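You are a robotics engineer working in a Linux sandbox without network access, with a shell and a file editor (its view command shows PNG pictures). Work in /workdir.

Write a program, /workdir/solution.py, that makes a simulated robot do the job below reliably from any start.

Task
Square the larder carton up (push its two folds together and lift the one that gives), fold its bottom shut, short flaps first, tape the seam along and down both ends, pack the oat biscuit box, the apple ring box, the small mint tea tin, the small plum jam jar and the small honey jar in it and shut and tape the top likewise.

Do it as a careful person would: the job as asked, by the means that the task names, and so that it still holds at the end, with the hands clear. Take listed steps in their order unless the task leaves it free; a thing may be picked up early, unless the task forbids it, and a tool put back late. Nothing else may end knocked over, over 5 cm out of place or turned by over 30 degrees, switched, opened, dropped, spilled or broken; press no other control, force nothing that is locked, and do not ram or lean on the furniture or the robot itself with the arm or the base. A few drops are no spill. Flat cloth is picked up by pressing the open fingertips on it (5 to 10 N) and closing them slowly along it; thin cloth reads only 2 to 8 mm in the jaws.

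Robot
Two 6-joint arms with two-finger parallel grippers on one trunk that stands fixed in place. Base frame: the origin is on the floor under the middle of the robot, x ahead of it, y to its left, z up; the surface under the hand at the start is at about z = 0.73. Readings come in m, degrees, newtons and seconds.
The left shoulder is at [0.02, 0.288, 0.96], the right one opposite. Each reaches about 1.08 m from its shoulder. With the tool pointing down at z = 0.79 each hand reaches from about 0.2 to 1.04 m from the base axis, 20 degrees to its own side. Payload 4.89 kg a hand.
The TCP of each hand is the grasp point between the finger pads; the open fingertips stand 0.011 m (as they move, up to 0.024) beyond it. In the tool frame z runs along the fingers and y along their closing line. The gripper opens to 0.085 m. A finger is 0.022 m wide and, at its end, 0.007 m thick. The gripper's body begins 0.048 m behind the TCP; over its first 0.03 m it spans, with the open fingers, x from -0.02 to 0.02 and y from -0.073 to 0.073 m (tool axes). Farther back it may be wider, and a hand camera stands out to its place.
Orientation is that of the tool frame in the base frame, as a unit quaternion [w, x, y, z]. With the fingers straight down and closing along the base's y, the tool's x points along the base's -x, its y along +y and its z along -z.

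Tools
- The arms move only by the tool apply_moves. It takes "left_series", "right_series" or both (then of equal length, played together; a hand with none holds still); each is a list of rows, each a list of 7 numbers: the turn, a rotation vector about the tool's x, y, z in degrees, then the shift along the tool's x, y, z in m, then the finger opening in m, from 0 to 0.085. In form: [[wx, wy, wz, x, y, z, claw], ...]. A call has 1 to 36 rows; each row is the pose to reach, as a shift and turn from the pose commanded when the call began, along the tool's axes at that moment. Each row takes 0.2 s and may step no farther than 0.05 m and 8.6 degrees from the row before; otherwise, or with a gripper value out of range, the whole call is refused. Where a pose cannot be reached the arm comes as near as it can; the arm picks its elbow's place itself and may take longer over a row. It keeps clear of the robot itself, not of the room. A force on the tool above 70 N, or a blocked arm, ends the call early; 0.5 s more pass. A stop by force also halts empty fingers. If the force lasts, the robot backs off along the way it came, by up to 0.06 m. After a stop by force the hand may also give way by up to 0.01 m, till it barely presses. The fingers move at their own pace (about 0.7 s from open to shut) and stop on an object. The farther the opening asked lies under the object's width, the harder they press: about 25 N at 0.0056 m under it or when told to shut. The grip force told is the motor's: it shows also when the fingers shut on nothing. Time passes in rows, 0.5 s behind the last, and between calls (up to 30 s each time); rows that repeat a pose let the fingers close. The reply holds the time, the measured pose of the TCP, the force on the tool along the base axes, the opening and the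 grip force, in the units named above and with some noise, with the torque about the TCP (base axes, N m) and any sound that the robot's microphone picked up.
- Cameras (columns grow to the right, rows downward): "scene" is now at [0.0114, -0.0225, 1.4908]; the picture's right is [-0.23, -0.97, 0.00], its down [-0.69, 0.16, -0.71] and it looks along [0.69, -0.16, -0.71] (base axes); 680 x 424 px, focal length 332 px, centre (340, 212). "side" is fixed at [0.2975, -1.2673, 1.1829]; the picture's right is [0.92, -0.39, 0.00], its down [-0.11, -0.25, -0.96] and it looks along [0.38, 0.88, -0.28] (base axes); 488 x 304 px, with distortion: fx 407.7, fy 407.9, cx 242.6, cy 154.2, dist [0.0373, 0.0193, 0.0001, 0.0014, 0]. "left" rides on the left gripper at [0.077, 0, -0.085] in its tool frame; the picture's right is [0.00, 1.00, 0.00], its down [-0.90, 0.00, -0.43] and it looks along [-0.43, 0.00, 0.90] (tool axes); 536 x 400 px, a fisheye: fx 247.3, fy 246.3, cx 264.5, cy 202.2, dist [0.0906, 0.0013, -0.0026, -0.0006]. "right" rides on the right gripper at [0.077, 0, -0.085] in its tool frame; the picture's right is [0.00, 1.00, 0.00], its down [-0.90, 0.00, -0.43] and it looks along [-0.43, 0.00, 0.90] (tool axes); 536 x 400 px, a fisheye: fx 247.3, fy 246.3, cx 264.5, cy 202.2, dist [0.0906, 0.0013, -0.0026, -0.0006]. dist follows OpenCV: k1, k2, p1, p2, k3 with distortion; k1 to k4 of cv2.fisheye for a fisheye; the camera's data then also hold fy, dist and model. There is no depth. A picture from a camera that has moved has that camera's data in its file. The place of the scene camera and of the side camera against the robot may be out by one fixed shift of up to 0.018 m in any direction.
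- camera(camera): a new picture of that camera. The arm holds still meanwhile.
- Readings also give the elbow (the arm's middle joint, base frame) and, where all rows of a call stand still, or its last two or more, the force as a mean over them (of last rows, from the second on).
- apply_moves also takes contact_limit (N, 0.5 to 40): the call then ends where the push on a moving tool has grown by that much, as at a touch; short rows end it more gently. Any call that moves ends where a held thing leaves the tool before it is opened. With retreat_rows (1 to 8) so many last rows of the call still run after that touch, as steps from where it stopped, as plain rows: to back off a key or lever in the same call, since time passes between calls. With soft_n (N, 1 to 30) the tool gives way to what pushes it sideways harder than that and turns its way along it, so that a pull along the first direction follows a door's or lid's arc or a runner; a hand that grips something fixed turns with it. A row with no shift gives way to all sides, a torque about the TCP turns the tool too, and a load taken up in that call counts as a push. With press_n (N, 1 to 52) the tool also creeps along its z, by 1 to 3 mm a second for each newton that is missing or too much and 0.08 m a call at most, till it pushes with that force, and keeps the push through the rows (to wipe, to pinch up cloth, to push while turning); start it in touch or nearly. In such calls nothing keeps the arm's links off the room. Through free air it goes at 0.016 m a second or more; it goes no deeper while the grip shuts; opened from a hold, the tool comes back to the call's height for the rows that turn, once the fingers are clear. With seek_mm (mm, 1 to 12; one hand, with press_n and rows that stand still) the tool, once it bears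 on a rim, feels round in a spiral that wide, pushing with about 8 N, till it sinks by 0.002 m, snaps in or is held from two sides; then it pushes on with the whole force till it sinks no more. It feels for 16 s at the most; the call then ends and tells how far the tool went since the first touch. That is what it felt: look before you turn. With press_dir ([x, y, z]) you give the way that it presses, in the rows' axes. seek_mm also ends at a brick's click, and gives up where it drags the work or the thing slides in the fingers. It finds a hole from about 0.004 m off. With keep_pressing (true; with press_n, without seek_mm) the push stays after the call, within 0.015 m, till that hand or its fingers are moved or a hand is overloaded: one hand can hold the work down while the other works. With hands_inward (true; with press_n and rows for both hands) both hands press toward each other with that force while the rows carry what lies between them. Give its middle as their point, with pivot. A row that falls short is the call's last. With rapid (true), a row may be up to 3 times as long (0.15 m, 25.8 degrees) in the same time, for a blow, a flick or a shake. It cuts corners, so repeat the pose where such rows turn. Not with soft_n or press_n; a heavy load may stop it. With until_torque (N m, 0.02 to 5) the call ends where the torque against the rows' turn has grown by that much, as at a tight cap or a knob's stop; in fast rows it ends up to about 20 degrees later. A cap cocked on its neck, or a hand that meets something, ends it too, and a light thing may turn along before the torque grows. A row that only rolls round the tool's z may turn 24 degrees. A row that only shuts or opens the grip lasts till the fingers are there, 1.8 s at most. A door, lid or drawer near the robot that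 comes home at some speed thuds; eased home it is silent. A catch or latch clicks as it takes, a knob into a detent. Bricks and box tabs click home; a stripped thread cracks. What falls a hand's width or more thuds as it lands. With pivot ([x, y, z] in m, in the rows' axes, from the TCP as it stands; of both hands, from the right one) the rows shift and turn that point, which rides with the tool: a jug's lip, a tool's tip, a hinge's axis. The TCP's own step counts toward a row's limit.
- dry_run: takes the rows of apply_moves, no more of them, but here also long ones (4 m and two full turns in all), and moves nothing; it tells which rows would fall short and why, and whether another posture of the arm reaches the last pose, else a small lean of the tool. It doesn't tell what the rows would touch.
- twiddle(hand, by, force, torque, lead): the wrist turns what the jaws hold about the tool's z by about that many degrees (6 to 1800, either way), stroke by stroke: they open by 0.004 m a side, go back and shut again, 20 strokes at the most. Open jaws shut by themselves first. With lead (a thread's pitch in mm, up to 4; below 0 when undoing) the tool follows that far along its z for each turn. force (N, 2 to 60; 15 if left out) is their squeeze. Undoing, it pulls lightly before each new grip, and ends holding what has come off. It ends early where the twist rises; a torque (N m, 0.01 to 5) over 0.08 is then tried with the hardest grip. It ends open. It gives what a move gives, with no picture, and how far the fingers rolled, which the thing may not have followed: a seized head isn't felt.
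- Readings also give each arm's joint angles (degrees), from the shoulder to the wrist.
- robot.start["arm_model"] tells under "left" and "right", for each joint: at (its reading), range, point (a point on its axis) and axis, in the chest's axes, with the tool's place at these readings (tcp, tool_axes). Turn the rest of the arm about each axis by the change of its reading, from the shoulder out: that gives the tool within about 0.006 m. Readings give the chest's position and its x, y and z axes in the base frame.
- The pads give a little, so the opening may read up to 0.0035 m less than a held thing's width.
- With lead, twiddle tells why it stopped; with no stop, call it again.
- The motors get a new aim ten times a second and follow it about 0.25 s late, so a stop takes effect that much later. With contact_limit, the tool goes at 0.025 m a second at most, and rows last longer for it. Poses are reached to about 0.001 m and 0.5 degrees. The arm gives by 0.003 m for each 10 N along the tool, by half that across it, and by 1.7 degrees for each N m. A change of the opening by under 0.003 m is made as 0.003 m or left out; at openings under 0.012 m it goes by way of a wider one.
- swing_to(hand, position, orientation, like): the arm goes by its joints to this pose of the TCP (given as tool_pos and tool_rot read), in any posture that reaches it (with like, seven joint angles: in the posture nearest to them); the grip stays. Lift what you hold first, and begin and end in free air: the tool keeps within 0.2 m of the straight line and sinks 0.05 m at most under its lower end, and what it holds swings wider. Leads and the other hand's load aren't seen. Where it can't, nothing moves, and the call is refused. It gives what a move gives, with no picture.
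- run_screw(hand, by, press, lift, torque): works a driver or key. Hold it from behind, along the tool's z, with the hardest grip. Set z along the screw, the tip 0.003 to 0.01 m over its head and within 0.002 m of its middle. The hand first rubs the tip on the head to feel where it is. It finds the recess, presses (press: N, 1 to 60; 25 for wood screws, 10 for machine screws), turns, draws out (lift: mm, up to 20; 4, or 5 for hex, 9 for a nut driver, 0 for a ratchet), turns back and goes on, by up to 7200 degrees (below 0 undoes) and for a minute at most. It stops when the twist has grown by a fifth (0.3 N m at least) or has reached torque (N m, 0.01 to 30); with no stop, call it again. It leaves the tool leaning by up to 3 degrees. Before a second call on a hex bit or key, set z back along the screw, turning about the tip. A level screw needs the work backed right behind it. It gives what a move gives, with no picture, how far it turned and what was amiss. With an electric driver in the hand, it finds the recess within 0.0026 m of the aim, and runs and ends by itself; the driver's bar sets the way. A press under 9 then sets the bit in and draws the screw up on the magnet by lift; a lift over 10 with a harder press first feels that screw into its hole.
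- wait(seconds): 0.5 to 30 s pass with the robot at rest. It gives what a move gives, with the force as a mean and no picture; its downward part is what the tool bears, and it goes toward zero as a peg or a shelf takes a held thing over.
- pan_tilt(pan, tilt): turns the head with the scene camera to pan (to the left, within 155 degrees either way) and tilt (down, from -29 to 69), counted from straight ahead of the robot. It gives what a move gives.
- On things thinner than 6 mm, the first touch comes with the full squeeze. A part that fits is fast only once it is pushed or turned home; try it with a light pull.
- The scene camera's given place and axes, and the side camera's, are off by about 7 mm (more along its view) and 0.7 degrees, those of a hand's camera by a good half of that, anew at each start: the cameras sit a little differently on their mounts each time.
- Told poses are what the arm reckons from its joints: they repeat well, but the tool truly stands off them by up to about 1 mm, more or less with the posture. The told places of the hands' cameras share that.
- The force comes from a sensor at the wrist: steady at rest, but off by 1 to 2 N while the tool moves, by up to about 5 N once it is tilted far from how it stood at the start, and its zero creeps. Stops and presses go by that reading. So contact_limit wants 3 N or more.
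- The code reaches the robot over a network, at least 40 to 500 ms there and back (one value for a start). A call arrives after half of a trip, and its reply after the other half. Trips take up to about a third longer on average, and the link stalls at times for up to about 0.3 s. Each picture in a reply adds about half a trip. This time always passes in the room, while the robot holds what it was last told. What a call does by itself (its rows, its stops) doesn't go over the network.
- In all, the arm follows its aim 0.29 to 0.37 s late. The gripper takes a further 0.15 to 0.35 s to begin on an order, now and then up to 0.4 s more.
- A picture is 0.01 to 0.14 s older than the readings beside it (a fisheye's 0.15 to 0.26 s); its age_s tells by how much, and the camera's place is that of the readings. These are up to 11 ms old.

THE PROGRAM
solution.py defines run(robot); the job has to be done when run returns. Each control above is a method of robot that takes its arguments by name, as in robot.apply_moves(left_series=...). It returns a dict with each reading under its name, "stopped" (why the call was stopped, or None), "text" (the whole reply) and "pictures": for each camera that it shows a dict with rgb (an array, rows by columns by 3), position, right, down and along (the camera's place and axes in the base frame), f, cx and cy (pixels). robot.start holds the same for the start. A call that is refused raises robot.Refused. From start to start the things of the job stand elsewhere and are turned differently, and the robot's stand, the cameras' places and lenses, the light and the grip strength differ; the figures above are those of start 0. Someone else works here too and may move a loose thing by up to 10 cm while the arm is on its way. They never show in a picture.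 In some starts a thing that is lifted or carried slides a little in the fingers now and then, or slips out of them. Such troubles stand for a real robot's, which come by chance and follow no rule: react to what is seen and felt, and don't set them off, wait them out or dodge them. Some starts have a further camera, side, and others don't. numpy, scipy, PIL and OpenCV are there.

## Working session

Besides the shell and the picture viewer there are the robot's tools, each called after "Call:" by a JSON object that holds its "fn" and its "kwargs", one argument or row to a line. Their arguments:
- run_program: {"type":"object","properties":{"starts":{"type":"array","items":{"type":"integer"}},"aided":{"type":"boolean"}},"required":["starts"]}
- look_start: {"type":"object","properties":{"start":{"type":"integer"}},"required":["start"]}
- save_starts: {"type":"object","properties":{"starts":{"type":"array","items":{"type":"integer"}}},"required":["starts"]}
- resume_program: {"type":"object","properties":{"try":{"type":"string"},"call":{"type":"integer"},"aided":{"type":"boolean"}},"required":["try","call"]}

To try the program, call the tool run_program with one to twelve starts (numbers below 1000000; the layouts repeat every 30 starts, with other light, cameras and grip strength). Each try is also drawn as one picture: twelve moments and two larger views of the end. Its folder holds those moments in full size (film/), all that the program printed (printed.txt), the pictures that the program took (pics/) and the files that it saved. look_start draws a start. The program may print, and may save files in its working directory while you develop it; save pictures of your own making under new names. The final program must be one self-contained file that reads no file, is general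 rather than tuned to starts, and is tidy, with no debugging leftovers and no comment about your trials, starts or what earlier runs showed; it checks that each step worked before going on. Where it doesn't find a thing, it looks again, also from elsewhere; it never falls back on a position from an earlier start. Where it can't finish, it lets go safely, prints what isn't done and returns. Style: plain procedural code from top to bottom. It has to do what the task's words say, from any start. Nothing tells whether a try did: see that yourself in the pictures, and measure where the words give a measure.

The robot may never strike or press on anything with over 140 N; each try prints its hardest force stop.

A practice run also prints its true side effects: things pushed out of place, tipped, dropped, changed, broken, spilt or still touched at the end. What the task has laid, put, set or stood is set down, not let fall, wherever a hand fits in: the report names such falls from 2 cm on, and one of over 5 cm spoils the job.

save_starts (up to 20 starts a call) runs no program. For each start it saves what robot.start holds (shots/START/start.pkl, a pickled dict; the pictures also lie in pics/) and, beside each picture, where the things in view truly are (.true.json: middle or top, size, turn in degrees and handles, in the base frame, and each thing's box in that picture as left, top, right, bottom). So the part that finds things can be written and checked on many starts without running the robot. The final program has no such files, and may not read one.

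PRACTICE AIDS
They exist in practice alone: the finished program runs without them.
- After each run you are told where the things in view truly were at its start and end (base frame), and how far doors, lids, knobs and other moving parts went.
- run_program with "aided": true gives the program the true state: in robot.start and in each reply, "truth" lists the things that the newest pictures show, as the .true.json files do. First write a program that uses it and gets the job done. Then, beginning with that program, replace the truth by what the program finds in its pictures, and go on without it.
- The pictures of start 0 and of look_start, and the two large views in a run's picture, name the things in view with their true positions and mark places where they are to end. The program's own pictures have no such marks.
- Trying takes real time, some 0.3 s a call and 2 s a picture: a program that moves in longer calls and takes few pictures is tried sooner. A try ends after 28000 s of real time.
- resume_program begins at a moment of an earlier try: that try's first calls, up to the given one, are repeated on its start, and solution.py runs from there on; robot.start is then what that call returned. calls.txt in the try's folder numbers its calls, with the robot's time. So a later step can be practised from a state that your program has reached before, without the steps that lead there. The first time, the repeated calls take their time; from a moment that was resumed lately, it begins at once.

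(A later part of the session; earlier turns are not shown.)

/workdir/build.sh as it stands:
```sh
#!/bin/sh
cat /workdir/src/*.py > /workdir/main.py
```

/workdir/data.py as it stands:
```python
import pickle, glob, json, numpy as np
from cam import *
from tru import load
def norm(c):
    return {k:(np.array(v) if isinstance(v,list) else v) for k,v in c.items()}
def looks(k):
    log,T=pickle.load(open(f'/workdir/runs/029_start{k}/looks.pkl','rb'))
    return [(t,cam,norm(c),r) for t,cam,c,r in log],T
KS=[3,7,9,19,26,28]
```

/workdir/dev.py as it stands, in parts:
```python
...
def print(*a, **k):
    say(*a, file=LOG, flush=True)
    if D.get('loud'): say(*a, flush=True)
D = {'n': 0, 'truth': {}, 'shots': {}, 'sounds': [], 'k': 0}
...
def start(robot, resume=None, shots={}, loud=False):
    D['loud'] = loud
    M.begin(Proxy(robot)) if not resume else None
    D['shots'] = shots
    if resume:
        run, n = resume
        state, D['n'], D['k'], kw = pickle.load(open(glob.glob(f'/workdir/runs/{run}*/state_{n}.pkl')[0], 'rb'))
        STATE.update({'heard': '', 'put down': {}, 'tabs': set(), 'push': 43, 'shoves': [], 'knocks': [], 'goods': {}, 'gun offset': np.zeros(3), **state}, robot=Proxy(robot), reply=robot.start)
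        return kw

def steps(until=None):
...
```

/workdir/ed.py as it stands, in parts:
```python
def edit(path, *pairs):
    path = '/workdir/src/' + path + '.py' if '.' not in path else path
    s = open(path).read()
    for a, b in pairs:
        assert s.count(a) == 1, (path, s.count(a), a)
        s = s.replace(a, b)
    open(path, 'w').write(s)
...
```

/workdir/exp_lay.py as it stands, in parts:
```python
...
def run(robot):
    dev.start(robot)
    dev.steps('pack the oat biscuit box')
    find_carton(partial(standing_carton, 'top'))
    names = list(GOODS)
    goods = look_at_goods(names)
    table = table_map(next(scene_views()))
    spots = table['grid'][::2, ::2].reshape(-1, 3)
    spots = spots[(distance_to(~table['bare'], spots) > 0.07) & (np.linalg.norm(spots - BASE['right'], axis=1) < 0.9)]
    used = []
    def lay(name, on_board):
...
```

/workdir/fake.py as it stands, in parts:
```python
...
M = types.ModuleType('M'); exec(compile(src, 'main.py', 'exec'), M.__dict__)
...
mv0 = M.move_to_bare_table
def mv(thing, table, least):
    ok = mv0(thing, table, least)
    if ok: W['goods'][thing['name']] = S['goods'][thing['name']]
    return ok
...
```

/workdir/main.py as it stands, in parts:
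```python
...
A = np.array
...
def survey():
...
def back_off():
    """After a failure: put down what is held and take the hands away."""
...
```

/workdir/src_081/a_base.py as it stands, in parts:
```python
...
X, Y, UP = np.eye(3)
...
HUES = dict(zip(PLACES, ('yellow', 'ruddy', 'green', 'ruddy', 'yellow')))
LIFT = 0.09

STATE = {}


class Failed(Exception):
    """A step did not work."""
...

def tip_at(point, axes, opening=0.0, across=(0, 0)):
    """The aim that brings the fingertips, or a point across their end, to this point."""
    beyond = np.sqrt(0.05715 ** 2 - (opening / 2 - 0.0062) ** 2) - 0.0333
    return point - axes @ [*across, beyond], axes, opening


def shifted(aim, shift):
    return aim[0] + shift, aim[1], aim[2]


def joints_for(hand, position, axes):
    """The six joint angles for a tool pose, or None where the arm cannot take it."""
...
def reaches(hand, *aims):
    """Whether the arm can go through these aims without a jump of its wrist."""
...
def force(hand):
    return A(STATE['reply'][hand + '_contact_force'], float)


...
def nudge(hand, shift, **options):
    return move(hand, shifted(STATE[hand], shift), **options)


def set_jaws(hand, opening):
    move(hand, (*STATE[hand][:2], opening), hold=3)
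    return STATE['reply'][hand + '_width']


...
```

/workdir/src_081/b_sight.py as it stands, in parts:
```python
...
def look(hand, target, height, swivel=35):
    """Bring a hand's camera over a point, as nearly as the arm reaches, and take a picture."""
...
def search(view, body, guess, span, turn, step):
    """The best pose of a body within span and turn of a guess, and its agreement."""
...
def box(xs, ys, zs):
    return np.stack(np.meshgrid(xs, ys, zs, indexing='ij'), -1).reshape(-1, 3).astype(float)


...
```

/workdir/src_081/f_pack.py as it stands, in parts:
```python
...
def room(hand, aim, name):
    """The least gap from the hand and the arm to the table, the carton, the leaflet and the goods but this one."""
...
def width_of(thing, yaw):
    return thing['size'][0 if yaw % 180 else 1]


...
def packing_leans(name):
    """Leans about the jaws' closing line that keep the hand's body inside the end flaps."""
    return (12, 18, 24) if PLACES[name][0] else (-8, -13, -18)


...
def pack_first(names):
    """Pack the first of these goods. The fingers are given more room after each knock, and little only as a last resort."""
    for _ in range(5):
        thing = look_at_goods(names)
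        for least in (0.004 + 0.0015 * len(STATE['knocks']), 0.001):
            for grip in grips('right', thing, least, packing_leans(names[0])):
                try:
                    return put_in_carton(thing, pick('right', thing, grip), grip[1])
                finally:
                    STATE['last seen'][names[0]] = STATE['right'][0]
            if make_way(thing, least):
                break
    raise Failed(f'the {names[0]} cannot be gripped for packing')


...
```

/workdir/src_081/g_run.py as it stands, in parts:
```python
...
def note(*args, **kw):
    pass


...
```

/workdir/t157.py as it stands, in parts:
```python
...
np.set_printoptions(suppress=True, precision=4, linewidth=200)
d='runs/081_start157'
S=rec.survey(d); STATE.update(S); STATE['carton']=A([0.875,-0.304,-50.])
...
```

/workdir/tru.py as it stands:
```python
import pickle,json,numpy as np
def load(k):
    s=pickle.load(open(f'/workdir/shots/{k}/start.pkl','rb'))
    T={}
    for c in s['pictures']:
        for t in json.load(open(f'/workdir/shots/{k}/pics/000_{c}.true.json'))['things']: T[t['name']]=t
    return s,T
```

```bash
cd /workdir && python - <<'E'
import glob,re
for f in sorted(glob.glob('runs/*/log.txt')):
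    name=None; out=[]
    for l in open(f):
        m=re.search(r'close look: (\w+)',l)
        if m: name=m.group(1); g=re.findall(r'\(([^()]*)\)',l)
        m=re.search(r' grip: (\S+) (\S+)',l)
        if m and name: out.append(f"{name}{g[-1:] if g and name in('oat','apple') else ''}:{m.group(1)}/{m.group(2)}")
    if out and f[5:8]>='057': print(f[5:-8],' '.join(out))
E
```

```text
057_start1 oat:0.0459/16.2 apple:0.044/30.0 apple:0.044/29.6 mint:0.0432/0.1 mint:0.0508/39.2 mint:0.0508/38.4 plum:0.0481/18.1 plum:0.0513/34.5 honey:0.0513/30.9 honey:0.0227/[-3.4
057_start11 mint:0.0509/32.2 honey:0.0521/32.1 plum:0.0517/32.8 plum:0.0517/32.0 honey:0.0517/32.2 honey:0.0517/31.7 honey:0.0513/32.3 honey:0.0513/32.2 honey:0.0517/32.4 honey:0.0517/31.8 honey:0.0513/32.6 honey:0.0509/31.6
057_start2 oat:0.0469/19.9 apple:0.0439/33.2 mint:0.0507/34.2 plum:0.0513/33.6 honey:0.0517/38.7 honey:0.0221/[-0.2
057_start20 oat:0.048/15.3 oat:0.048/15.3 apple:0.0445/19.9 mint:0.0509/25.3 mint:0.0512/25.4 plum:0.0512/20.0 plum:0.0512/25.0 honey:0.0515/25.6 honey:0.0445/0.1 honey:0.0509/20.9 honey:0.0221/[-1.2
057_start21 oat:0.0465/22.6 oat:0.0465/22.8 apple:0.0439/38.0 apple:0.0439/38.2 mint:0.0508/39.9 mint:0.0508/40.2 plum:0.0512/39.6 plum:0.0495/23.3 honey:0.0512/40.0 honey:0.0521/40.4 honey:0.0228/[4.4
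057_start23 oat:0.048/20.4 oat:0.0424/0
057_start28 oat:0.0484/13.5 apple:0.0444/13.5 mint:0.0512/18.0 plum:0.0516/18.5 honey:0.0516/17.7 honey:0.022/[0.8
057_start29 oat:0.0474/14.2 apple:0.0445/21.7 mint:0.0509/22.6 mint:0.0509/22.5 plum:0.0515/22.6 honey:0.0515/22.7 honey:0.0221/[-1.1
057_start3 oat:0.0456/13.6 oat:0.046/13.2 apple:0.0444/23.4 apple:0.044/24.0 mint:0.0508/24.1 mint:0.044/1.1 mint:0.044/0.7 mint:0.044/1.9
057_start7 oat:0.0471/15.6 apple:0.0443/17.8 mint:0.0508/23.0 plum:0.0512/22.4 honey:0.0512/22.8 honey:0.022/[4.7
057_start9 oat:0.0459/14.4 oat:0.0459/14.0 apple:0.0444/24.0 apple:0.0444/24.1 mint:0.0507/31.6 plum:0.0516/32.1 plum:0.0477/19.3 honey:0.0504/23.6 honey:0.0513/31.3 honey:0.0225/[-0.5
061_start18 oat:0.0458/14.0 apple:0.0441/27.5
061_start19 oat:0.0477/15.2 apple:0.0443/21.7 mint:0.0508/27.1 plum:0.0512/22.3 honey:0.0508/21.5
061_start2 oat:0.0469/18.8 mint:0.0507/39.0
062_start0 oat['180 12 0 0.02']:0.0485/12.5 apple['0 32 0 0.02']:0.0446/15.3 apple['180 12 0 0.02']:0.0446/14.2 mint:0.0508/24.2 plum:0.0508/23.8 honey:0.0512/24.8 honey:0.0221/[0.2
062_start11 oat['0 12 0 0.02']:0.0475/13.0 apple['180 24 0 0.02']:0.0445/21.0 mint:0.0509/32.1 plum:0.0509/31.9 honey:0.0509/32.1 honey:0.0228/[2.0
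062_start13 oat['180 12 0 0.02']:0.0484/15.5 apple['180 12 0 0.02']:0.0444/17.1 mint:0.0508/29.1 plum:0.0516/29.3
062_start14 oat['180 12 0 0.02']:0.0488/9.5 apple['180 24 0 0.02']:0.0444/13.2 mint:0.0508/22.3 mint:0.0508/21.9 plum:0.0508/18.8 honey:0.0508/16.5 honey:0.022/[-1.4
062_start16 oat['180 18 0 0.02']:0.0481/16.2 apple['180 0 0 0.02']:0.0445/20.3 apple['180 12 0 0.02']:0.0445/20.4 mint:0.0507/43.3 plum:0.0521/43.2 honey:0.0521/42.9 honey:0.022/[0.2
062_start19 oat['180 0 0 0.02']:0.0484/11.0 oat['180 12 0 0.02']:0.0487/9.9 apple['180 0 0 0.02']:0.0443/13.3 apple['180 12 0 0.02']:0.0443/13.1 mint:0.0512/26.9 mint:0.0508/24.5 plum:0.0512/21.7 honey:0.0521/27.6 honey:0.022/[-0.1
062_start23 oat['180 0 0 0.02']:0.0484/11.9 oat['180 12 0 0.02']:0.0484/11.8 apple['180 0 0 0.02']:0.0444/12.5 apple['180 12 0 0.02']:0.0444/12.9 mint:0.0508/26.2 mint:0.0508/26.1 plum:0.0512/26.2 honey:0.0508/26.3 honey:0.022/[0.4
062_start26 oat['180 18 0 0.02']:0.048/15.1 apple['180 18 0 0.02']:0.0445/19.9 mint:0.0509/42.6 plum:0.0515/42.2
062_start3 oat['180 0 0 0.02']:0.0484/11.9 oat['180 12 0 0.02']:0.0484/11.4 apple['180 0 0 0.02']:0.0444/14.1 apple['180 12 0 0.02']:0.0444/14.0 mint:0.0512/24.4 mint:0.0508/24.4 plum:0.0508/24.7 plum:0.0508/24.5 plum:0.0508/24.7 honey:0.0508/24.8 honey:0.0516/24.6 honey:0.0228/[-0.7
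063_start12 oat['0 12 0 0.02']:0.0492/13.1 oat['0 12 0 0.02']:0.0492/12.8 apple['180 12 0 0.02']:0.0448/13.0
063_start13 oat['180 12 0 0.02']:0.0484/14.5 apple['180 12 0 0.02']:0.0444/18.9 mint:0.0508/29.5 plum:0.0512/29.0 plum:0.0516/29.1 plum:0.0512/28.8 plum:0.0508/29.6
063_start2 honey:0.0513/34.1 apple['180 24 0 0.02']:0.0445/16.6
063_start21 oat['180 0 0 0.02']:0.0479/15.1 oat['180 12 0 0.02']:0.0479/15.1 apple['180 0 0 0.02']:0.0446/19.3 apple['180 18 0 0.02']:0.0449/23.2 mint:0.0508/40.6 mint:0.0508/39.6 mint:0.0502/40.1 plum:0.0512/39.7 plum:0.062/40.4 plum:0.0525/39.9 honey:0.0512/40.2 honey:0.0508/40.2 honey:0.0508/39.9 honey:0.0228/[1.6
063_start25 oat['180 18 0 0.02']:0.0488/7.8
063_start26 oat['180 18 0 0.02']:0.048/15.2 oat['180 12 0 0.02']:0.048/15.1 apple['180 18 0 0.02']:0.0445/20.1
063_start6 oat['180 0 0 0.02']:0.0486/13.6 oat['180 12 0 0.02']:0.0483/12.0 apple['180 0 0 0.02']:0.0445/15.1 apple['180 0 0 0.02']:0.0445/16.4 apple['180 12 0 0.02']:0.0445/16.1 mint:0.0509/33.5 mint:0.0515/33.4 plum:0.0515/34.0 plum:0.0499/25.3 plum:0.0506/25.1 honey:0.0515/33.9 honey:0.0621/33.9 honey:0.0515/33.5 honey:0.0221/[-1.2
063_start7 oat['180 12 0 0.02']:0.0487/10.5
```

```bash
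cd /workdir; cat fake.py | head -150
```

```text
"""Offline: play the whole job on nominal poses, report reach and clearance."""
import sys, re, pickle, types, traceback, numpy as np
from tru import load
from data import norm
src = open('main.py').read()
src = re.sub(r"raise Failed\((?!f?'the [^\n]*(cannot reach|out of reach))", "(", src).replace("> highest +", "> 1 + highest +").replace("nudge(hand, -0.035 * UP, step=0.002", "nudge(hand, -0.048 * UP, step=0.002").replace("eased = squeeze + ", "eased = squeeze + 0 * ").replace("excess = np.dot(", "excess = 0 * np.dot(0 * normal, normal) * np.dot(").replace("normal) - push\n", "normal)\n").replace("if 'snap' in STATE['heard']:", "if lean == 42:")
M = types.ModuleType('M'); exec(compile(src, 'main.py', 'exec'), M.__dict__)
from numpy import array as A
S = M.STATE; UP = M.UP
C, L = pickle.load(open('coarse.pkl', 'rb')), pickle.load(open('leaf.pkl', 'rb'))
LIM = A([[-170, 170], [-95, 112], [8, 164], [-66, 273], [8, 170], [-175, 175]])
W = {}
import os; OFF = A(eval(os.environ.get('OFF', '0,0,0')), float)
def spheres(hand, aim):
    q = M.joints_for(hand, *aim[:2]); side = np.sign(M.BASE[hand][1]); z = aim[1][:, 2]
    out, across = M.rot(UP, -side * q[0]).T[:2]; ac = -side * across
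    el = M.BASE[hand] + 0.425 * (M.sin(q[1]) * out + M.cos(q[1]) * UP)
    w1 = el + 0.392 * (M.sin(q[1] + q[2]) * out + M.cos(q[1] + q[2]) * UP)
    w2 = w1 + 0.134 * ac; w3 = aim[0] - 0.242 * z; link = (w3 - w2) / 0.1
    seg = lambda a, b, n, r, nm: [(p, r, nm) for p in np.linspace(a, b, n)]
    P = seg(el, w1, 10, 0.062, 'fore') + seg(w1 - 0.015 * ac, w2, 5, 0.041, 'w1') + seg(w2 - 0.02 * link, w3, 4, 0.041, 'w2') + seg(w3 - 0.02 * z, aim[0] - 0.135 * z, 5, 0.04, 'w3')
    h = aim[2] / 2
    for nm, pts in (('tip', M.box([-.011, .011], [-h - .007, h + .007], [0.011 if h > .035 else 0.02])), ('joint', M.box([-.012, .012], [-h - .031, h + .031], [-.028])),
                    ('knuckle', M.box([-.018, .018], [-.068, 0, .068], [-.076])), ('cam', M.box([.068, .1], [-.018, .018], [-.085, -.115])), ('back', M.box([-.057], [-.018, .018], [-.085, -.12]))):
        P += [(p, 0, nm) for p in aim[0] + pts @ aim[1].T]
    return A([p for p, _, _ in P]), A([r for _, r, _ in P]), [n for _, _, n in P]
def boxdist(P, c, R, half):
    d = np.abs((P - c) @ R) - half
    return np.linalg.norm(np.maximum(d, 0), axis=1) + np.minimum(d.max(1), 0)
def flag(key, val):
    key = (W['step'],) + key
    if key not in W['out'] or val < W['out'][key][0]: W['out'][key] = (val, W['line'])
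def check(hands):
    sp = {}
    for h in ('left', 'right'):
        q = M.joints_for(h, *S[h][:2])
        if q is None: flag((h, 'FAR'), -1); return
        m = np.minimum(q - LIM[:, 0], LIM[:, 1] - q)
        if h in hands:
            if m.min() < 1: flag((h, f'LIMIT{m.argmin()}'), m.min() / 1000)
            if h in W['q'] and np.abs(q - W['q'][h]).max() > 40: flag((h, f'JUMP{np.abs(q - W["q"][h]).argmax()}'), -1)
        W['q'][h] = q
        sp[h] = spheres(h, S[h])
    for h in hands:
        P, r, nm = sp[h]; tips = A([n in ('tip',) for n in nm]); fingers = A([n in ('tip', 'joint') for n in nm])
        obs = {'table': np.where(M.distance_to(W['table']['top'], P) < r + 0.02, P[:, 2] - 0.73 + tips * 0.1 + 0.005, 1)}
        lp = L[W['k']]
        obs['leaf'] = boxdist(P, M.placed([0, 0.0725, 0.13], lp), M.rot(UP, lp[2]) @ M.rot(M.X, -29), A([0.212, 0.003, 0.15]))
        for n, t in W['goods'].items():
            p, st, half = t['pose'], t['stand'], t['size'] / 2
            obs[n.split()[0]] = boxdist(P, M.placed([0, 0, st + half[2]], p), M.rot(UP, p[2]), half) + (0.1 * fingers if W['step'].startswith('pack') else 0)
        if not (W['step'].startswith('tape') and h == 'right'):
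            g = S['gun']; Rg = M.rot(UP, g[2]); Q = P - M.placed([0.036, 0.008, 0], g)
            obs['gun'] = np.minimum.reduce([np.hypot(np.maximum(np.hypot(Q[:, 0], Q[:, 1]) - 0.054, 0), np.maximum(Q[:, 2] - 0.058, 0)), boxdist(P, M.placed([-0.09, -0.017, 0.029], g), Rg, A([0.063, 0.011, 0.02])), boxdist(P, M.placed([0.115, -0.04, 0.029], g), Rg, A([0.04, 0.022, 0.029]))])
        if W['step'].startswith(('tape', 'fold')) or W['step'].startswith('pack'):
            c = S['carton']; top = 0.18 if 'bottom' in W['step'] or 'pack' in W['step'] else 0.108
            d = boxdist(P, M.placed([0, 0, top / 2], c), M.rot(UP, c[2]), A([0.113, 0.078, top / 2])) + 0.1 * tips
            obs['carton'] = d + 0.1 * fingers * ('fold' in W['step'])
            if 'pack' in W['step']:
                obs['carton'] = np.minimum.reduce([boxdist(P, M.placed([sx * 0.1117, sy * 0.0767, 0.09], c), M.rot(UP, c[2]), A([0.0017 if sx else 0.11, 0.0017 if sy else 0.075, 0.0895])) for sx, sy in ((1, 0), (-1, 0), (0, 1), (0, -1))])
        o = 'left' if h == 'right' else 'right'
        obs['arm'] = (np.linalg.norm(P[:, None] - sp[o][0], axis=2) - sp[o][1]).min(1) - 0.01
        for n, d in obs.items():
            d = d - r
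            if d.min() < W['tol']: flag((h, nm[d.argmin()], n), d.min())
def play(way, step=0.04, turn=8.0, hold=0, touch=None, **kw):
    st = traceback.extract_stack(); W['line'] = next(f'{f.name}:{f.lineno}' for f in st[::-1][1:] if f.name not in ('move', 'nudge', 'travel', 'set_jaws', 'park')) + ('T' if any(f.name == 'travel' for f in st) else '')
    rows = M.rows_along(way, step, turn)
    W['time'] += 0.2 * (len(rows) + hold) + 0.8
    if touch and step <= 0.002: rows = rows[:max(1, len(rows) // 2)]
    for i, row in enumerate(rows):
        S.update(row)
        if step > 0.01 or i % 3 == 0 or i == len(rows) - 1: check(list(row))
    for h in way[0]: S['reply'][h + '_width'] = S[h][2]
    S['heard'] += 'rip snap' if abs(W.get('lean', 0)) < 99 else ''
    return bool(touch and step <= 0.002)
M.play = play
M.force = lambda h: np.zeros(3)
M.snap = lambda c: W['view']
M.read_aim = lambda h: S[h]
M.search = lambda view, body, guess, *a: (A(guess, float), 1.0)
M.polish = lambda f, start, steps: A(start, float)
M.gun_in_hand = lambda: True
M.seam_offset = lambda *a: 0
M.check_tape = lambda end: M.find_carton(M.partial(M.standing_carton, end, 0, 90, 90, 90, 90))
M.press_down = lambda *a: np.zeros(3)
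def fit_carton(view, shape, angles):
    n = W.setdefault('folds', {}).get(W['step'], 0)
    want = [(0, 0, 0, 0, 0), (0, 66, 66, 0, 0), (0, 86, 86, 46, 46)][min(n, 2)] if len(angles) == 5 else angles
    return (1.0 if tuple(want) == tuple(angles) else 0.9), np.append(S['carton'], angles)
M.fit_carton = fit_carton
for nm in ('fold_short_flaps', 'fold_long_flaps'):
    def wrap(*a, f=getattr(M, nm)):
        W['folds'][W['step']] = W['folds'].get(W['step'], 0) + 1
        f(*a)
    setattr(M, nm, wrap)
tm0 = M.table_map
def table_map(view):
    t = tm0(view)
    if W.get('step', '').startswith('pack'):
        f = C[W['k']][0]; l = (t['grid'] - [*f[:2], 0]) @ M.rot(UP, f[2])
        t['bare'] = t['bare'] | ((np.abs(l[..., 0] - 0.074) < 0.21) & (np.abs(l[..., 1]) < 0.15) & t['top'])
        c = S['carton']
        for share in np.linspace(0, 0.18 / 0.76, 8):
            l = (t['grid'] + share * (view['eye'] - t['grid']) - [*c[:2], 0]) @ M.rot(UP, c[2])
            t['bare'] &= ~((np.abs(l[..., 0]) < 0.116) & (np.abs(l[..., 1]) < 0.082))
    return t
M.table_map = table_map
M.calibrate0 = M.calibrate
M.find_goods = lambda view, names, near: {n: W['goods'][n] for n in names if n in W['goods']}
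M.blotted = lambda view, points: view
M.match = lambda view, thing, *a: thing
pick0, let_go0 = M.pick, M.let_go
def pick(hand, thing, grip):
    W['goods'].pop(thing['name'], None); W['log'].append(f"{thing['name'][:3]}:{hand[0]}{grip}")
    return pick0(hand, thing, grip)
M.pick = pick
mv0 = M.move_to_bare_table
def mv(thing, table, least):
    ok = mv0(thing, table, least)
    if ok: W['goods'][thing['name']] = S['goods'][thing['name']]
    return ok
M.move_to_bare_table = mv
def job(k, tol=0.008, only=None):
    s, T = load(k); W.update(k=k, folds={}, out={}, q={}, step='survey', tol=tol, time=0, log=[])
    W['view'] = M.develop(norm(s['pictures']['scene'])); W['table'] = M.table_map(W['view'])
    W['goods'] = {w['name']: dict(w, pose=A([*t['centre'][:2], t['yaw'] * (w['turn'] > 0)]), stand=0.01, score=1, coloured=True) for w in M.UPRIGHT for m, t in T.items() if m.endswith(w['name']) and 'goal' not in m}
    S.clear(); S.update({'put down': {}, 'heard': '', 'tabs': set(), 'push': 43, 'shoves': [], 'goods': {}, 'gun offset': np.zeros(3), 'robot': None, 'reply': dict(s), 'laden': [], 'scene shift': np.zeros(3), 'mount': {c: np.zeros(6) for c in ('scene', 'left', 'right')}})
    for h in M.BASE:
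        w, x, y, z = s[h + '_tool_rot']; S[h] = A(s[h + '_tool_pos']), M.Rotation.from_quat([x, y, z, w]).as_matrix(), 0.085
    S['gun'] = C[k][1]; S['knocks'] = []
    M.find_on_table = lambda name, *a: (M.park('left', 'right'), C[k][0] if 'carton' in name else C[k][1])[1]
    M.agreement = lambda *a: 1.0
    errs = []
    import time; t0 = time.process_time()
    for name, step in M.STEPS:
        W['step'] = name
        try:
            step()
            if name.startswith('stand'): S['carton'] = S['carton'] + OFF
        except M.Failed as e:
            errs.append(f'{name}: {e} @' + ' '.join(f'{f.name}:{f.lineno}' for f in traceback.extract_tb(e.__traceback__)[2:-1]))
            if name.startswith('stand'): S['carton'] = S['work']
    print(f"--- {k} work {S['work'].round(2)} t={W['time']:.0f} cpu={time.process_time() - t0:.0f}", len(W['log']), *[l for l in W['log'] if '0.008' in l or re.search(r', -?20, ', l) or re.search(r', -?4[08], ', l)])
    for e in errs: print('    !!', e)
    for key, (v, line) in W['out'].items():
        if not (key[0].startswith('pack') and key[-1] == 'carton' and v > -0.0025) and not errs and key[0] != 'tape the top': print('      ', *key, f'{v * 1000:.0f}', line)
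if __name__ == '__main__':
    for k in map(int, sys.argv[1:]) if sys.argv[1:] else range(30): job(k)
```

```bash
cd /workdir && cat ed.py && sed -n 30,190p src/f_pack.py && grep -n "beyond" src/*.py
```

```text
def edit(path, *pairs):
    path = '/workdir/src/' + path + '.py' if '.' not in path else path
    s = open(path).read()
    for a, b in pairs:
        assert s.count(a) == 1, (path, s.count(a), a)
        s = s.replace(a, b)
    open(path, 'w').write(s)
def between(path, first, last, new):
    path = '/workdir/src/' + path + '.py' if '.' not in path else path
    s = open(path).read()
    assert s.count(first) == 1, (path, s.count(first), first)
    i = s.index(first); j = s.index(last, i + 1) if last else len(s)
    open(path, 'w').write(s[:i] + new + s[j:])
    raise Failed(f'the {names[0]} is not to be seen')


def room(hand, aim, name):
    """The least gap from the hand and the arm to the table, the carton, the leaflet and the goods but this one."""
    half = aim[2] / 2
    fingers = [box([-0.011, 0, 0.011], [-half - out, half + out], [z]) for out, z in ((0.009, 0.015), (0.009, 0.003), (0.02, -0.014), (0.031, -0.028))]
    own = np.vstack([*fingers, box([-0.018, 0.018], [-0.07, 0.07], [-0.08]), box([-0.058, 0.06, 0.1], [-0.018, 0.018], [-0.088, -0.115])])
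    bends = np.vstack([skeleton(hand, joints_for(hand, *aim[:2]))[0][:-1], aim[0] - 0.135 * aim[1][:, 2]])
    points = np.vstack([aim[0] + own @ aim[1].T, *np.linspace(bends[:-1], bends[1:], 8)])
    gaps = [np.hypot(distance_to(STATE['table']['leaflet'], points), np.maximum(0, points[:, 2] - TABLE - 0.27)),
            np.append([1] * 12, points[12:, 2] - TABLE - BOARD / 2)]
    carton = {'pose': STATE['carton'], 'size': A([2 * HALF_X + 0.016, 2 * HALF_Y + 0.016, 0.18]), 'stand': 0, 'turn': 90}
    for other in [carton] + [other for other in STATE['goods'].values() if other['name'] != name]:
        local = np.abs((points - placed([0, 0, 0], other['pose'])) @ rot(UP, other['pose'][2]))
        if not other['turn']:
            local = np.outer(np.hypot(local[:, 0], local[:, 1]), X) + local * UP
        gaps.append(np.linalg.norm(np.maximum(local - other['size'] * [0.5, 0.5, 1] - other['stand'] * UP, 0), axis=1))
    return np.min(np.min(gaps, axis=0) - np.append(np.zeros(len(own)), [0.056, 0.04, 0.04, 0.04] * 8))


def width_of(thing, yaw):
    return thing['size'][0 if yaw % 180 else 1]


def grasp_of(thing, yaw, lean, tilt=0, slack=0.02):
    """The aim to grip a thing: leaning about the jaws' closing line, tilted across it, the jaws so much wider than it."""
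    ahead = rot(UP, thing['pose'][2] + yaw) @ X
    axes = rot(ahead, tilt) @ frame(-UP, ahead) @ rot(Y, -lean)
    tips = placed([0, 0, thing['stand'] + thing['grip'] - 3e-4 * abs(tilt)], thing['pose'])
    return tip_at(tips, axes, width_of(thing, yaw))[0], axes, min(OPEN, width_of(thing, yaw) + slack)


def grips(hand, thing, least, leans, tilts=(0,), slacks=(0.02, 0.008), by_ends=False):
    """Each grip that is in reach and has the least room asked for, the roomiest and most upright first."""
    yaws = range(0, 360, thing['turn'] * (1 if by_ends and 0.06 < thing['size'][0] < 0.07 else 2) or 15)
    ranked = []
    for grip in product(yaws, leans, tilts, slacks):
        aim = grasp_of(thing, *grip)
        if reaches(hand, aim, shifted(aim, LIFT * UP)):
            gap = room(hand, aim, thing['name'])
            if gap > least:
                awkward = 3e-4 * abs(grip[1]) + 1e-3 * abs(grip[2]) + 1e-5 * abs(joints_for(hand, *aim[:2])[5])
                ranked.append((awkward - min(gap, 0.015) - 2 * grip[3], grip))
    return [grip for _, grip in sorted(ranked)]


def packing_leans(name):
    """Leans about the jaws' closing line that keep the hand's body inside the end flaps."""
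    return (12, 18, 24) if PLACES[name][0] else (-8, -13, -18)


def pick(hand, thing, grip):
    """Grip one of the goods after a last close look, boxes lightly. Gives its foot's place in the tool's axes."""
    name = thing['name']
    STATE['goods'].pop(name, None)
    travel(hand, (*shifted(grasp_of(thing, *grip), LIFT * UP)[:2], OPEN))
    view = snap(hand)
    seen = max((match(view, thing, looks, thing['pose'], 0.028, min(thing['turn'], 8)) for looks in thing['looks']), key=lambda t: t['score'])
    note('close look', name, seen['pose'], seen['pose'] - thing['pose'], seen['score'], seen['stand'], grip, view=view, body=on_stand(thing['looks'][0], seen['stand']))
    if seen['score'] < 0.5 or apart(seen, thing) > 0.02:
        raise Failed(f'the {name} is no longer where it was')
    thing = seen if hand == 'right' else thing
    grasp = grasp_of(thing, *grip)
    move(hand, shifted(grasp, 0.035 * UP), step=0.02)
    if move(hand, grasp, step=0.005, touch=6):
        STATE['knocks'].append(name)
        raise Failed(f'the fingers met something on the way to the {name}')
    asked = width_of(thing, grip[0]) - (0.005 if 'box' in name else 0.008)
    width = set_jaws(hand, asked)
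    note('grip', width, STATE['reply'][hand + '_grip_force'])
    if not asked + 0.001 < width < asked + 0.016:
        set_jaws(hand, grasp[2])
        raise Failed(f'the {name} is not in the jaws')
    STATE['put down'] = {hand: partial(set_down, hand, name, grasp)}
    nudge(hand, LIFT * UP, step=0.015)
    return grasp[1].T @ (placed([0, 0, thing['stand']], thing['pose']) - grasp[0])


def let_go(hand, name):
    STATE['put down'], STATE['last seen'][name] = {}, STATE[hand][0]
    set_jaws(hand, STATE['reply'][hand + '_width'] + 0.008)


def set_down(hand, name, aim):
    """Carry the held thing to this aim, low where the way is free, and let go when it stands."""
    above, near = ((aim[0] + up * UP, aim[1], STATE[hand][2]) for up in (LIFT, 0.03))
    low = [row[hand] for row in rows_along([{hand: above}], 0.02, 6)]
    if reaches(hand, STATE[hand], *low) and all(room(hand, passed, name) > 0.035 for passed in low):
        move(hand, above, near, step=0.025, hold=2)
    else:
        travel(hand, near, max(1.0, STATE[hand][0][2]))
    if not nudge(hand, -0.048 * UP, step=0.002, touch=4):
        raise Failed(f'nothing was felt under the {name}')
    let_go(hand, name)
    nudge(hand, LIFT * UP, step=0.015)


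def packing_aim(thing, foot, lean, up):
    """The aim with the thing this high over its place. Low down the hand tips toward the middle, to clear the long flaps."""
    pose = STATE['carton']
    ex = axes_of(pose)[0]
    x, side = PLACES[thing['name']]
    tilt = np.interp(up, [0.09, 0.17], [thing['aside'] * 600, 0])
    axes = rot(ex, tilt * side) @ frame(-UP, ex if x <= 0 else -ex) @ rot(Y, -lean)
    y = side * (thing['aside'] + thing['grip'] * sin(tilt))
    return placed([x, y, up + thing['size'][1] / 2 * sin(tilt)], pose, FLOOR) - axes @ foot, axes, STATE['right'][2]


def put_in_carton(thing, foot, lean):
    name, aim = thing['name'], partial(packing_aim, thing, foot, lean)
    travel('right', aim(0.19), aim(0.2)[0][2])
    if move('right', *map(aim, (0.17, 0.13, 0.09, 0.012)), step=0.006, touch=6) and STATE['right'][0][2] > aim(0.035)[0][2]:
        raise Failed(f'the {name} met something on the way into the carton')
    nudge('right', 0.003 * (PLACES[name][1] * axes_of(STATE['carton'])[1] + UP))
    touched = nudge('right', -0.033 * UP, step=0.002, touch=4)
    note('set', name, touched, STATE['right'][0] - aim(0)[0], force('right'))
    if not touched or STATE['right'][0][2] > aim(0.03)[0][2]:
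        raise Failed(f'the floor was not felt under the {name}')
    let_go('right', name)
    nudge('right', 0.025 * UP, step=0.005)
    move('right', *map(aim, (0.045, 0.09, 0.13, 0.17)), step=0.02)


def move_to_bare_table(thing, table, least):
    """Set one of the goods down where the right hand can take it for packing. Tells whether there was a way."""
    name, pose = thing['name'], thing['pose']
    foot = box([-1, 0, 1], [-1, 1], [0]) * thing['size'] / 2
    spots = table['grid'][::2, ::2].reshape(-1, 3)
    spots = spots[(distance_to(~table['bare'], spots) > 0.035) & (np.linalg.norm(spots - BASE['right'], axis=1) < 0.97)]
    places = A([[*spot[:2], pose[2] + turn] for spot in sorted(spots, key=lambda s: np.linalg.norm(s[:2] - pose[:2])) for turn in (0, 45, -45, 90, -90)])
    free = A([distance_to(~table['bare'], placed(foot, place)).min() for place in places])
    for (margin, tilts), hand in product(((0.027, [0]), (0.015, [0]), (0.015, [-20, 20])), ('left', 'right')):
        for grip, place in product(grips(hand, thing, least, range(-64, 65, 8), tilts, by_ends=True)[:12], places[free > margin][:1000]):
            there = dict(thing, pose=place, stand=0)
            aim = grasp_of(there, *grip[:2])
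            if reaches(hand, aim, shifted(aim, LIFT * UP)) and room(hand, aim, name) > 0.012 and all(
                    grips('right', dict(there, pose=place + [0.01, 0.01, error]), 0.004, packing_leans(name), slacks=[0.02]) for error in (-5, 5)):
                pick(hand, thing, grip)
                set_down(hand, name, aim)
                STATE['goods'][name] = there
                park('left')
                return True
    return False


def make_way(thing, least):
    """Bring a thing within reach or, where others crowd it, move the nearest of them. Tells whether there was a way."""
    table = table_map(next(scene_views()))
    others = [other for other in STATE['goods'].values() if other['name'] != thing['name'] and apart(thing, other) < 0.12]
    return any(move_to_bare_table(other, table, least) for other in [thing] + sorted(others, key=partial(apart, thing)))


def fell_into_carton(name):
    """Whether a thing that was last over the carton is seen in it."""
    if not over_carton(STATE['last seen'][name]):
        return False
    inside = find_goods(look('right', placed([0, 0, 0.06], STATE['carton']), 0.33), PLACES, STATE['carton'])
    return name in inside and over_carton(inside[name]['pose'])


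src/a_base.py:96:    beyond = np.sqrt(0.05715 ** 2 - (opening / 2 - 0.0062) ** 2) - 0.0333
src/a_base.py:97:    return point - axes @ [*across, beyond], axes, opening
```

```bash
cd /workdir && python - <<'E'
from ed import *
edit('a_base', ('''def tip_at(point, axes, opening=0.0, across=(0, 0)):
    """The aim that brings the fingertips, or a point across their end, to this point."""
    beyond = np.sqrt(0.05715 ** 2 - (opening / 2 - 0.0062) ** 2) - 0.0333
    return point - axes @ [*across, beyond], axes, opening
''', '''def beyond(opening):
    """How far the fingertips stand beyond the TCP."""
    return np.sqrt(0.05715 ** 2 - (opening / 2 - 0.0062) ** 2) - 0.0333


def tip_at(point, axes, opening=0.0, across=(0, 0)):
    """The aim that brings the fingertips, or a point across their end, to this point."""
    return point - axes @ [*across, beyond(opening)], axes, opening
'''), ('''LIFT = 0.09
''', '''LIFT = 0.09

# Holds on the goods: the tilt across the closing line, the jaws' slack, and how much higher than usual the fingertips go.
PLAIN, TIGHT = [(0, 0.02, 0)], [(0, 0.008, 0)]
SHALLOW, TILTED = [(0, 0.02, 0.006), (0, 0.02, 0.012)], [(-20, 0.02, -0.006), (20, 0.02, -0.006)]
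'''))
edit('f_pack',
('''    fingers = [box([-0.011, 0, 0.011], [-half - out, half + out], [z]) for out, z in ((0.009, 0.015), (0.009, 0.003), (0.02, -0.014), (0.031, -0.028))]
''', '''    profile = (0.009, beyond(aim[2])), (0.009, 0.003), (0.02, -0.014), (0.031, -0.028)
    fingers = [box([-0.011, 0, 0.011], [-half - out, half + out], [z]) for out, z in profile]
'''),
('''def grasp_of(thing, yaw, lean, tilt=0, slack=0.02):
    """The aim to grip a thing: leaning about the jaws' closing line, tilted across it, the jaws so much wider than it."""''',
'''def grasp_of(thing, yaw, lean, tilt=0, slack=0.02, rise=0):
    """The aim to grip a thing from this side, leaning about the jaws' closing line, with one of the holds."""'''),
("thing['grip'] - 3e-4 * abs(tilt)]", "thing['grip'] + rise]"),
("def grips(hand, thing, least, leans, tilts=(0,), slacks=(0.02, 0.008), by_ends=False):", "def grips(hand, thing, least, leans, holds, by_ends=False):"),
('''    for grip in product(yaws, leans, tilts, slacks):
        aim = grasp_of(thing, *grip)
        if reaches(hand, aim, shifted(aim, LIFT * UP)):
            gap = room(hand, aim, thing['name'])
            if gap > least:
                awkward = 3e-4 * abs(grip[1]) + 1e-3 * abs(grip[2]) + 1e-5 * abs(joints_for(hand, *aim[:2])[5])
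                ranked.append((awkward - min(gap, 0.015) - 2 * grip[3], grip))
''', '''    for yaw, lean, (tilt, slack, rise) in product(yaws, leans, holds):
        grip = yaw, lean, tilt, slack, rise
        aim = grasp_of(thing, *grip)
        if reaches(hand, aim, shifted(aim, LIFT * UP)) and (rise <= 0 or 'jar' not in thing['name']):
            gap = room(hand, aim, thing['name'])
            if gap > least:
                awkward = 3e-4 * abs(lean) + 1e-5 * abs(joints_for(hand, *aim[:2])[5]) + 2 * (rise - slack)
                ranked.append((awkward - min(gap, 0.015), grip))
'''),
('''def pick(hand, thing, grip):
    """Grip one of the goods after a last close look, boxes lightly. Gives its foot's place in the tool's axes."""''',
'''def close_on(hand, thing, yaw, tilt):
    """Shut the jaws on a thing, lightly on a box. Tells whether it is held.

    Tilted jaws meet its edges first: they shut by steps and rise between them, so that it turns and is not crushed.
    """
    asked = width_of(thing, yaw) - (0.005 if 'box' in thing['name'] else 0.008)
    for spare in (0.0099, 0.0066, 0.0033) if tilt else ():
        set_jaws(hand, asked + spare)
        note('step', STATE['reply'][hand + '_width'], STATE['reply'][hand + '_grip_force'], force(hand))
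        nudge(hand, 0.003 * UP, hold=1)
    for opening in (asked, asked - 0.004):
        width = set_jaws(hand, opening)
        note('grip', width, STATE['reply'][hand + '_grip_force'], force(hand))
        if width > opening + 0.001:
            return width < asked + 0.016
    return False


def pick(hand, thing, grip):
    """Grip one of the goods after a last close look. Gives its foot's place in the tool's axes."""'''),
('''    asked = width_of(thing, grip[0]) - (0.005 if 'box' in name else 0.008)
    width = set_jaws(hand, asked)
    note('grip', width, STATE['reply'][hand + '_grip_force'])
    if not asked + 0.001 < width < asked + 0.016:
''', '''    if not close_on(hand, thing, grip[0], grip[2]):
'''),
("def move_to_bare_table(thing, table, least):", "def move_to_bare_table(thing, table, least, holds):"),
('''    for (margin, tilts), hand in product(((0.027, [0]), (0.015, [0]), (0.015, [-20, 20])), ('left', 'right')):
        for grip, place in product(grips(hand, thing, least, range(-64, 65, 8), tilts, by_ends=True)[:12], places[free > margin][:1000]):''',
'''    for margin, hand in product((0.027, 0.015), ('left', 'right')):
        for grip, place in product(grips(hand, thing, least, range(-64, 65, 8), holds, by_ends=True)[:12], places[free > margin][:1000]):'''),
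("packing_leans(name), slacks=[0.02]) for", "packing_leans(name), PLAIN) for"),
('''    return any(move_to_bare_table(other, table, least) for other in [thing] + sorted(others, key=partial(apart, thing)))
''', '''    things = [thing] + sorted(others, key=partial(apart, thing))
    ways = [*product(things, (PLAIN + TIGHT, SHALLOW)), *product(things, [TILTED])]
    return any(move_to_bare_table(other, table, least, holds) for other, holds in ways)
'''),
("grips('right', thing, least, packing_leans(names[0])):", "grips('right', thing, least, packing_leans(names[0]), PLAIN + TIGHT):"),
)
edit('fake.py', ("def mv(thing, table, least):\n    ok = mv0(thing, table, least)", "def mv(thing, table, least, holds):\n    ok = mv0(thing, table, least, holds)"),
 ("M.pick = pick\n", "M.pick = pick\nM.close_on = lambda hand, thing, yaw, tilt: M.set_jaws(hand, M.width_of(thing, yaw)) > 0\n"),
 ("if '0.008' in l or", "if '0.008' in l or '0.006' in l or '0.012' in l or"))
E
./build.sh; cat t_crowd.py; cat t136.py
```

```text
"""Planning only: one good is moved among the others; how are they all packed?"""
import sys, numpy as np, pickle, collections, time, importlib.util
from tru import load
from data import norm
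spec=importlib.util.spec_from_file_location('M',sys.argv[1]); M=importlib.util.module_from_spec(spec); spec.loader.exec_module(M)
import main as N
C=pickle.load(open('coarse.pkl','rb')); A=np.array; S=M.STATE; N.STATE=S
def foot(t): return M.placed(M.slab(*t['size'][:2]/2,0) if t['turn'] else M.disc(0,0,.026,0),t['pose'])[:,:2].astype(np.float32)
import cv2
def clash(a,b): return cv2.intersectConvexConvex(cv2.convexHull(foot(a)*1000),cv2.convexHull(foot(b)*1000))[0]>0
tot=collections.Counter()
for k in eval(sys.argv[2]):
    s,T=load(k); t0=M.table_map(M.develop(norm(s['pictures']['scene']))); w=M.choose_work_place(t0,C[k][0]); out=[]
    for i in range(5):
        rng=np.random.default_rng(k*10+i)
        G={}
        for way in M.UPRIGHT:
            x=next(x for m,x in T.items() if m.endswith(way['name']) and 'goal' not in m); G[way['name']]=dict(way,pose=A([*x['centre'][:2],x['yaw']]),stand=0.01)
        n='oat biscuit box'
        for _ in range(200*(i>0)):
            g=dict(G[n],pose=G[n]['pose']+[*rng.uniform(-.06,.06,2),0])
            if not any(clash(g,o) for m,o in G.items() if m!=n): G[n]=g; break
        S.clear(); S.update({'carton':w,'goods':dict(G),'table':t0,'knocks':[],'last seen':{},'right':(np.zeros(3),)})
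        def table_map(v):
            t=dict(t0); eye=A(s['pictures']['scene']['position'])
            def cover(P,grow=0):
                q=eye+(P-eye)*((M.TABLE-eye[2])/(P[:,2]-eye[2]))[:,None]; im=np.zeros(t0['top'].shape,np.uint8)
                cv2.fillConvexPoly(im,cv2.convexHull(np.round((q[:,:2]-[.3,-.9])*1600)[:,::-1].astype(np.int32)),1,8,4)
                return cv2.dilate(im,np.ones((2*grow+1,)*2))>0
            b=(t0['bare']|cover(M.placed(M.corners_of(M.FLAT_CARTON),C[k][0]),2)&t0['top'])&~t0['leaflet']&~cover(M.placed(M.slab(.113,.078,0,.18),w))
            bd=next((x for m,x in T.items() if 'board' in m),None)
            if bd: b&=~cover(M.placed(M.slab(bd['size'][0]/2,bd['size'][1]/2,0,.01),[*bd['centre'][:2],bd['yaw']]))
            for o in S['goods'].values(): b&=~cover(M.placed(M.slab(*o['size'][:2]/2,0,o['size'][2]),o['pose']))
            t['bare']=b; return t
        rooms=[]; moves=[0]
        def pick(h,t,g): rooms.append(N.room(h,M.grasp_of(t,*g),t['name'])); S['goods'].pop(t['name']); moves[0]+=1
        keep=M.table_map; M.table_map=table_map; M.scene_views=lambda:iter([0]); M.pick=pick; M.set_down=M.put_in_carton=M.park=lambda *a:None; M.look_at_goods=lambda ns:S['goods'][ns[0]]
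        t=time.process_time()
        try:
            for j in range(5): M.pack_first(list(M.PLACES)[j:])
            r=f'{moves[0]-5}/{min(rooms)*1000:.0f}'; tot[i>0,'moves']+=moves[0]-5; tot[i>0,'tight']+=min(rooms)<0.003
        except M.Failed as e: r='FAIL-'+str(e)[4:9]; tot[i>0,'fail']+=1
        M.table_map=keep; out.append(r+(f'({time.process_time()-t:.0f}s)' if time.process_time()-t>20 else ''))
    print(k,*out,end=' | ',flush=True)
print('\n',dict(tot))
import rec, main as M, numpy as np, json
from main import *
d='runs/071_start136'; P=rec.pictures(d); S=rec.survey(d); m=STATE['mount']['right']
STATE['carton']=A([0.788,-0.227,-45.]); STATE['goods']={}
for n in (201,212,225,239):
    v=rec.view(P[n],m); M.look=lambda *a:v
    t=glance_at_goods(list(PLACES),STATE['last seen']['oat biscuit box'],35)
    print(n,{k:(x['pose'].round(3).tolist(),round(x['score'],2),x['stand']) for k,x in STATE['goods'].items()})
    print(' pack',grips('right',t,packing_leans(t['name']))[:3])
    for h in ('left','right'):
        g=grips(h,t,range(-64,65,8),(0,),by_ends=True); print(' ',h,[(x,round(room(h,grasp_of(t,*x),t['name']),4)) for x in g[:5]])
for n in (203,216,229,243):
    p=json.load(open(P[n][:-4]+'.json')); print(n,P[n][-9:],np.round(p['position'],3),np.round(p['along'],2),np.round(p['right'],2))
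```

```bash
cd /workdir
sed -i "s/def pick(h,t,g): rooms.append/def pick(h,t,g): tot[g[2:]]+=1; rooms.append/" t_crowd.py
sed -e 's/^import sys, numpy/import builtins; builtins.note=lambda *a,**k:None\nimport sys, numpy/' -i t_crowd.py
cp main.py /tmp/main_t.py
(python t_crowd.py /tmp/main_t.py 'range(0,30,2)' > /tmp/crowd0.txt 2>&1 &)
cat > exp_from.py <<'E'
"""Go on from a moment of a try of the final program."""
import sys
sys.path.insert(0, '/workdir')
import dev, rec, main as M
from main import *
RUN, STEP, UNTIL = '081_start157', 'pack the oat biscuit box', 'pack the mint tea tin'
EXTRA = {'carton': A([0.875, -0.304, -50.]), 'knocks': ['oat']}

def run(robot):
    S = rec.survey('/workdir/runs/' + RUN)
    dev.start(robot)
    STATE.update({**S, **EXTRA})
    dev.D['k'] = [name for name, _ in M.STEPS].index(STEP)
    M.back_off()
    dev.steps(UNTIL)
E
cp exp_from.py solution.py
```

```text
(no output)
```

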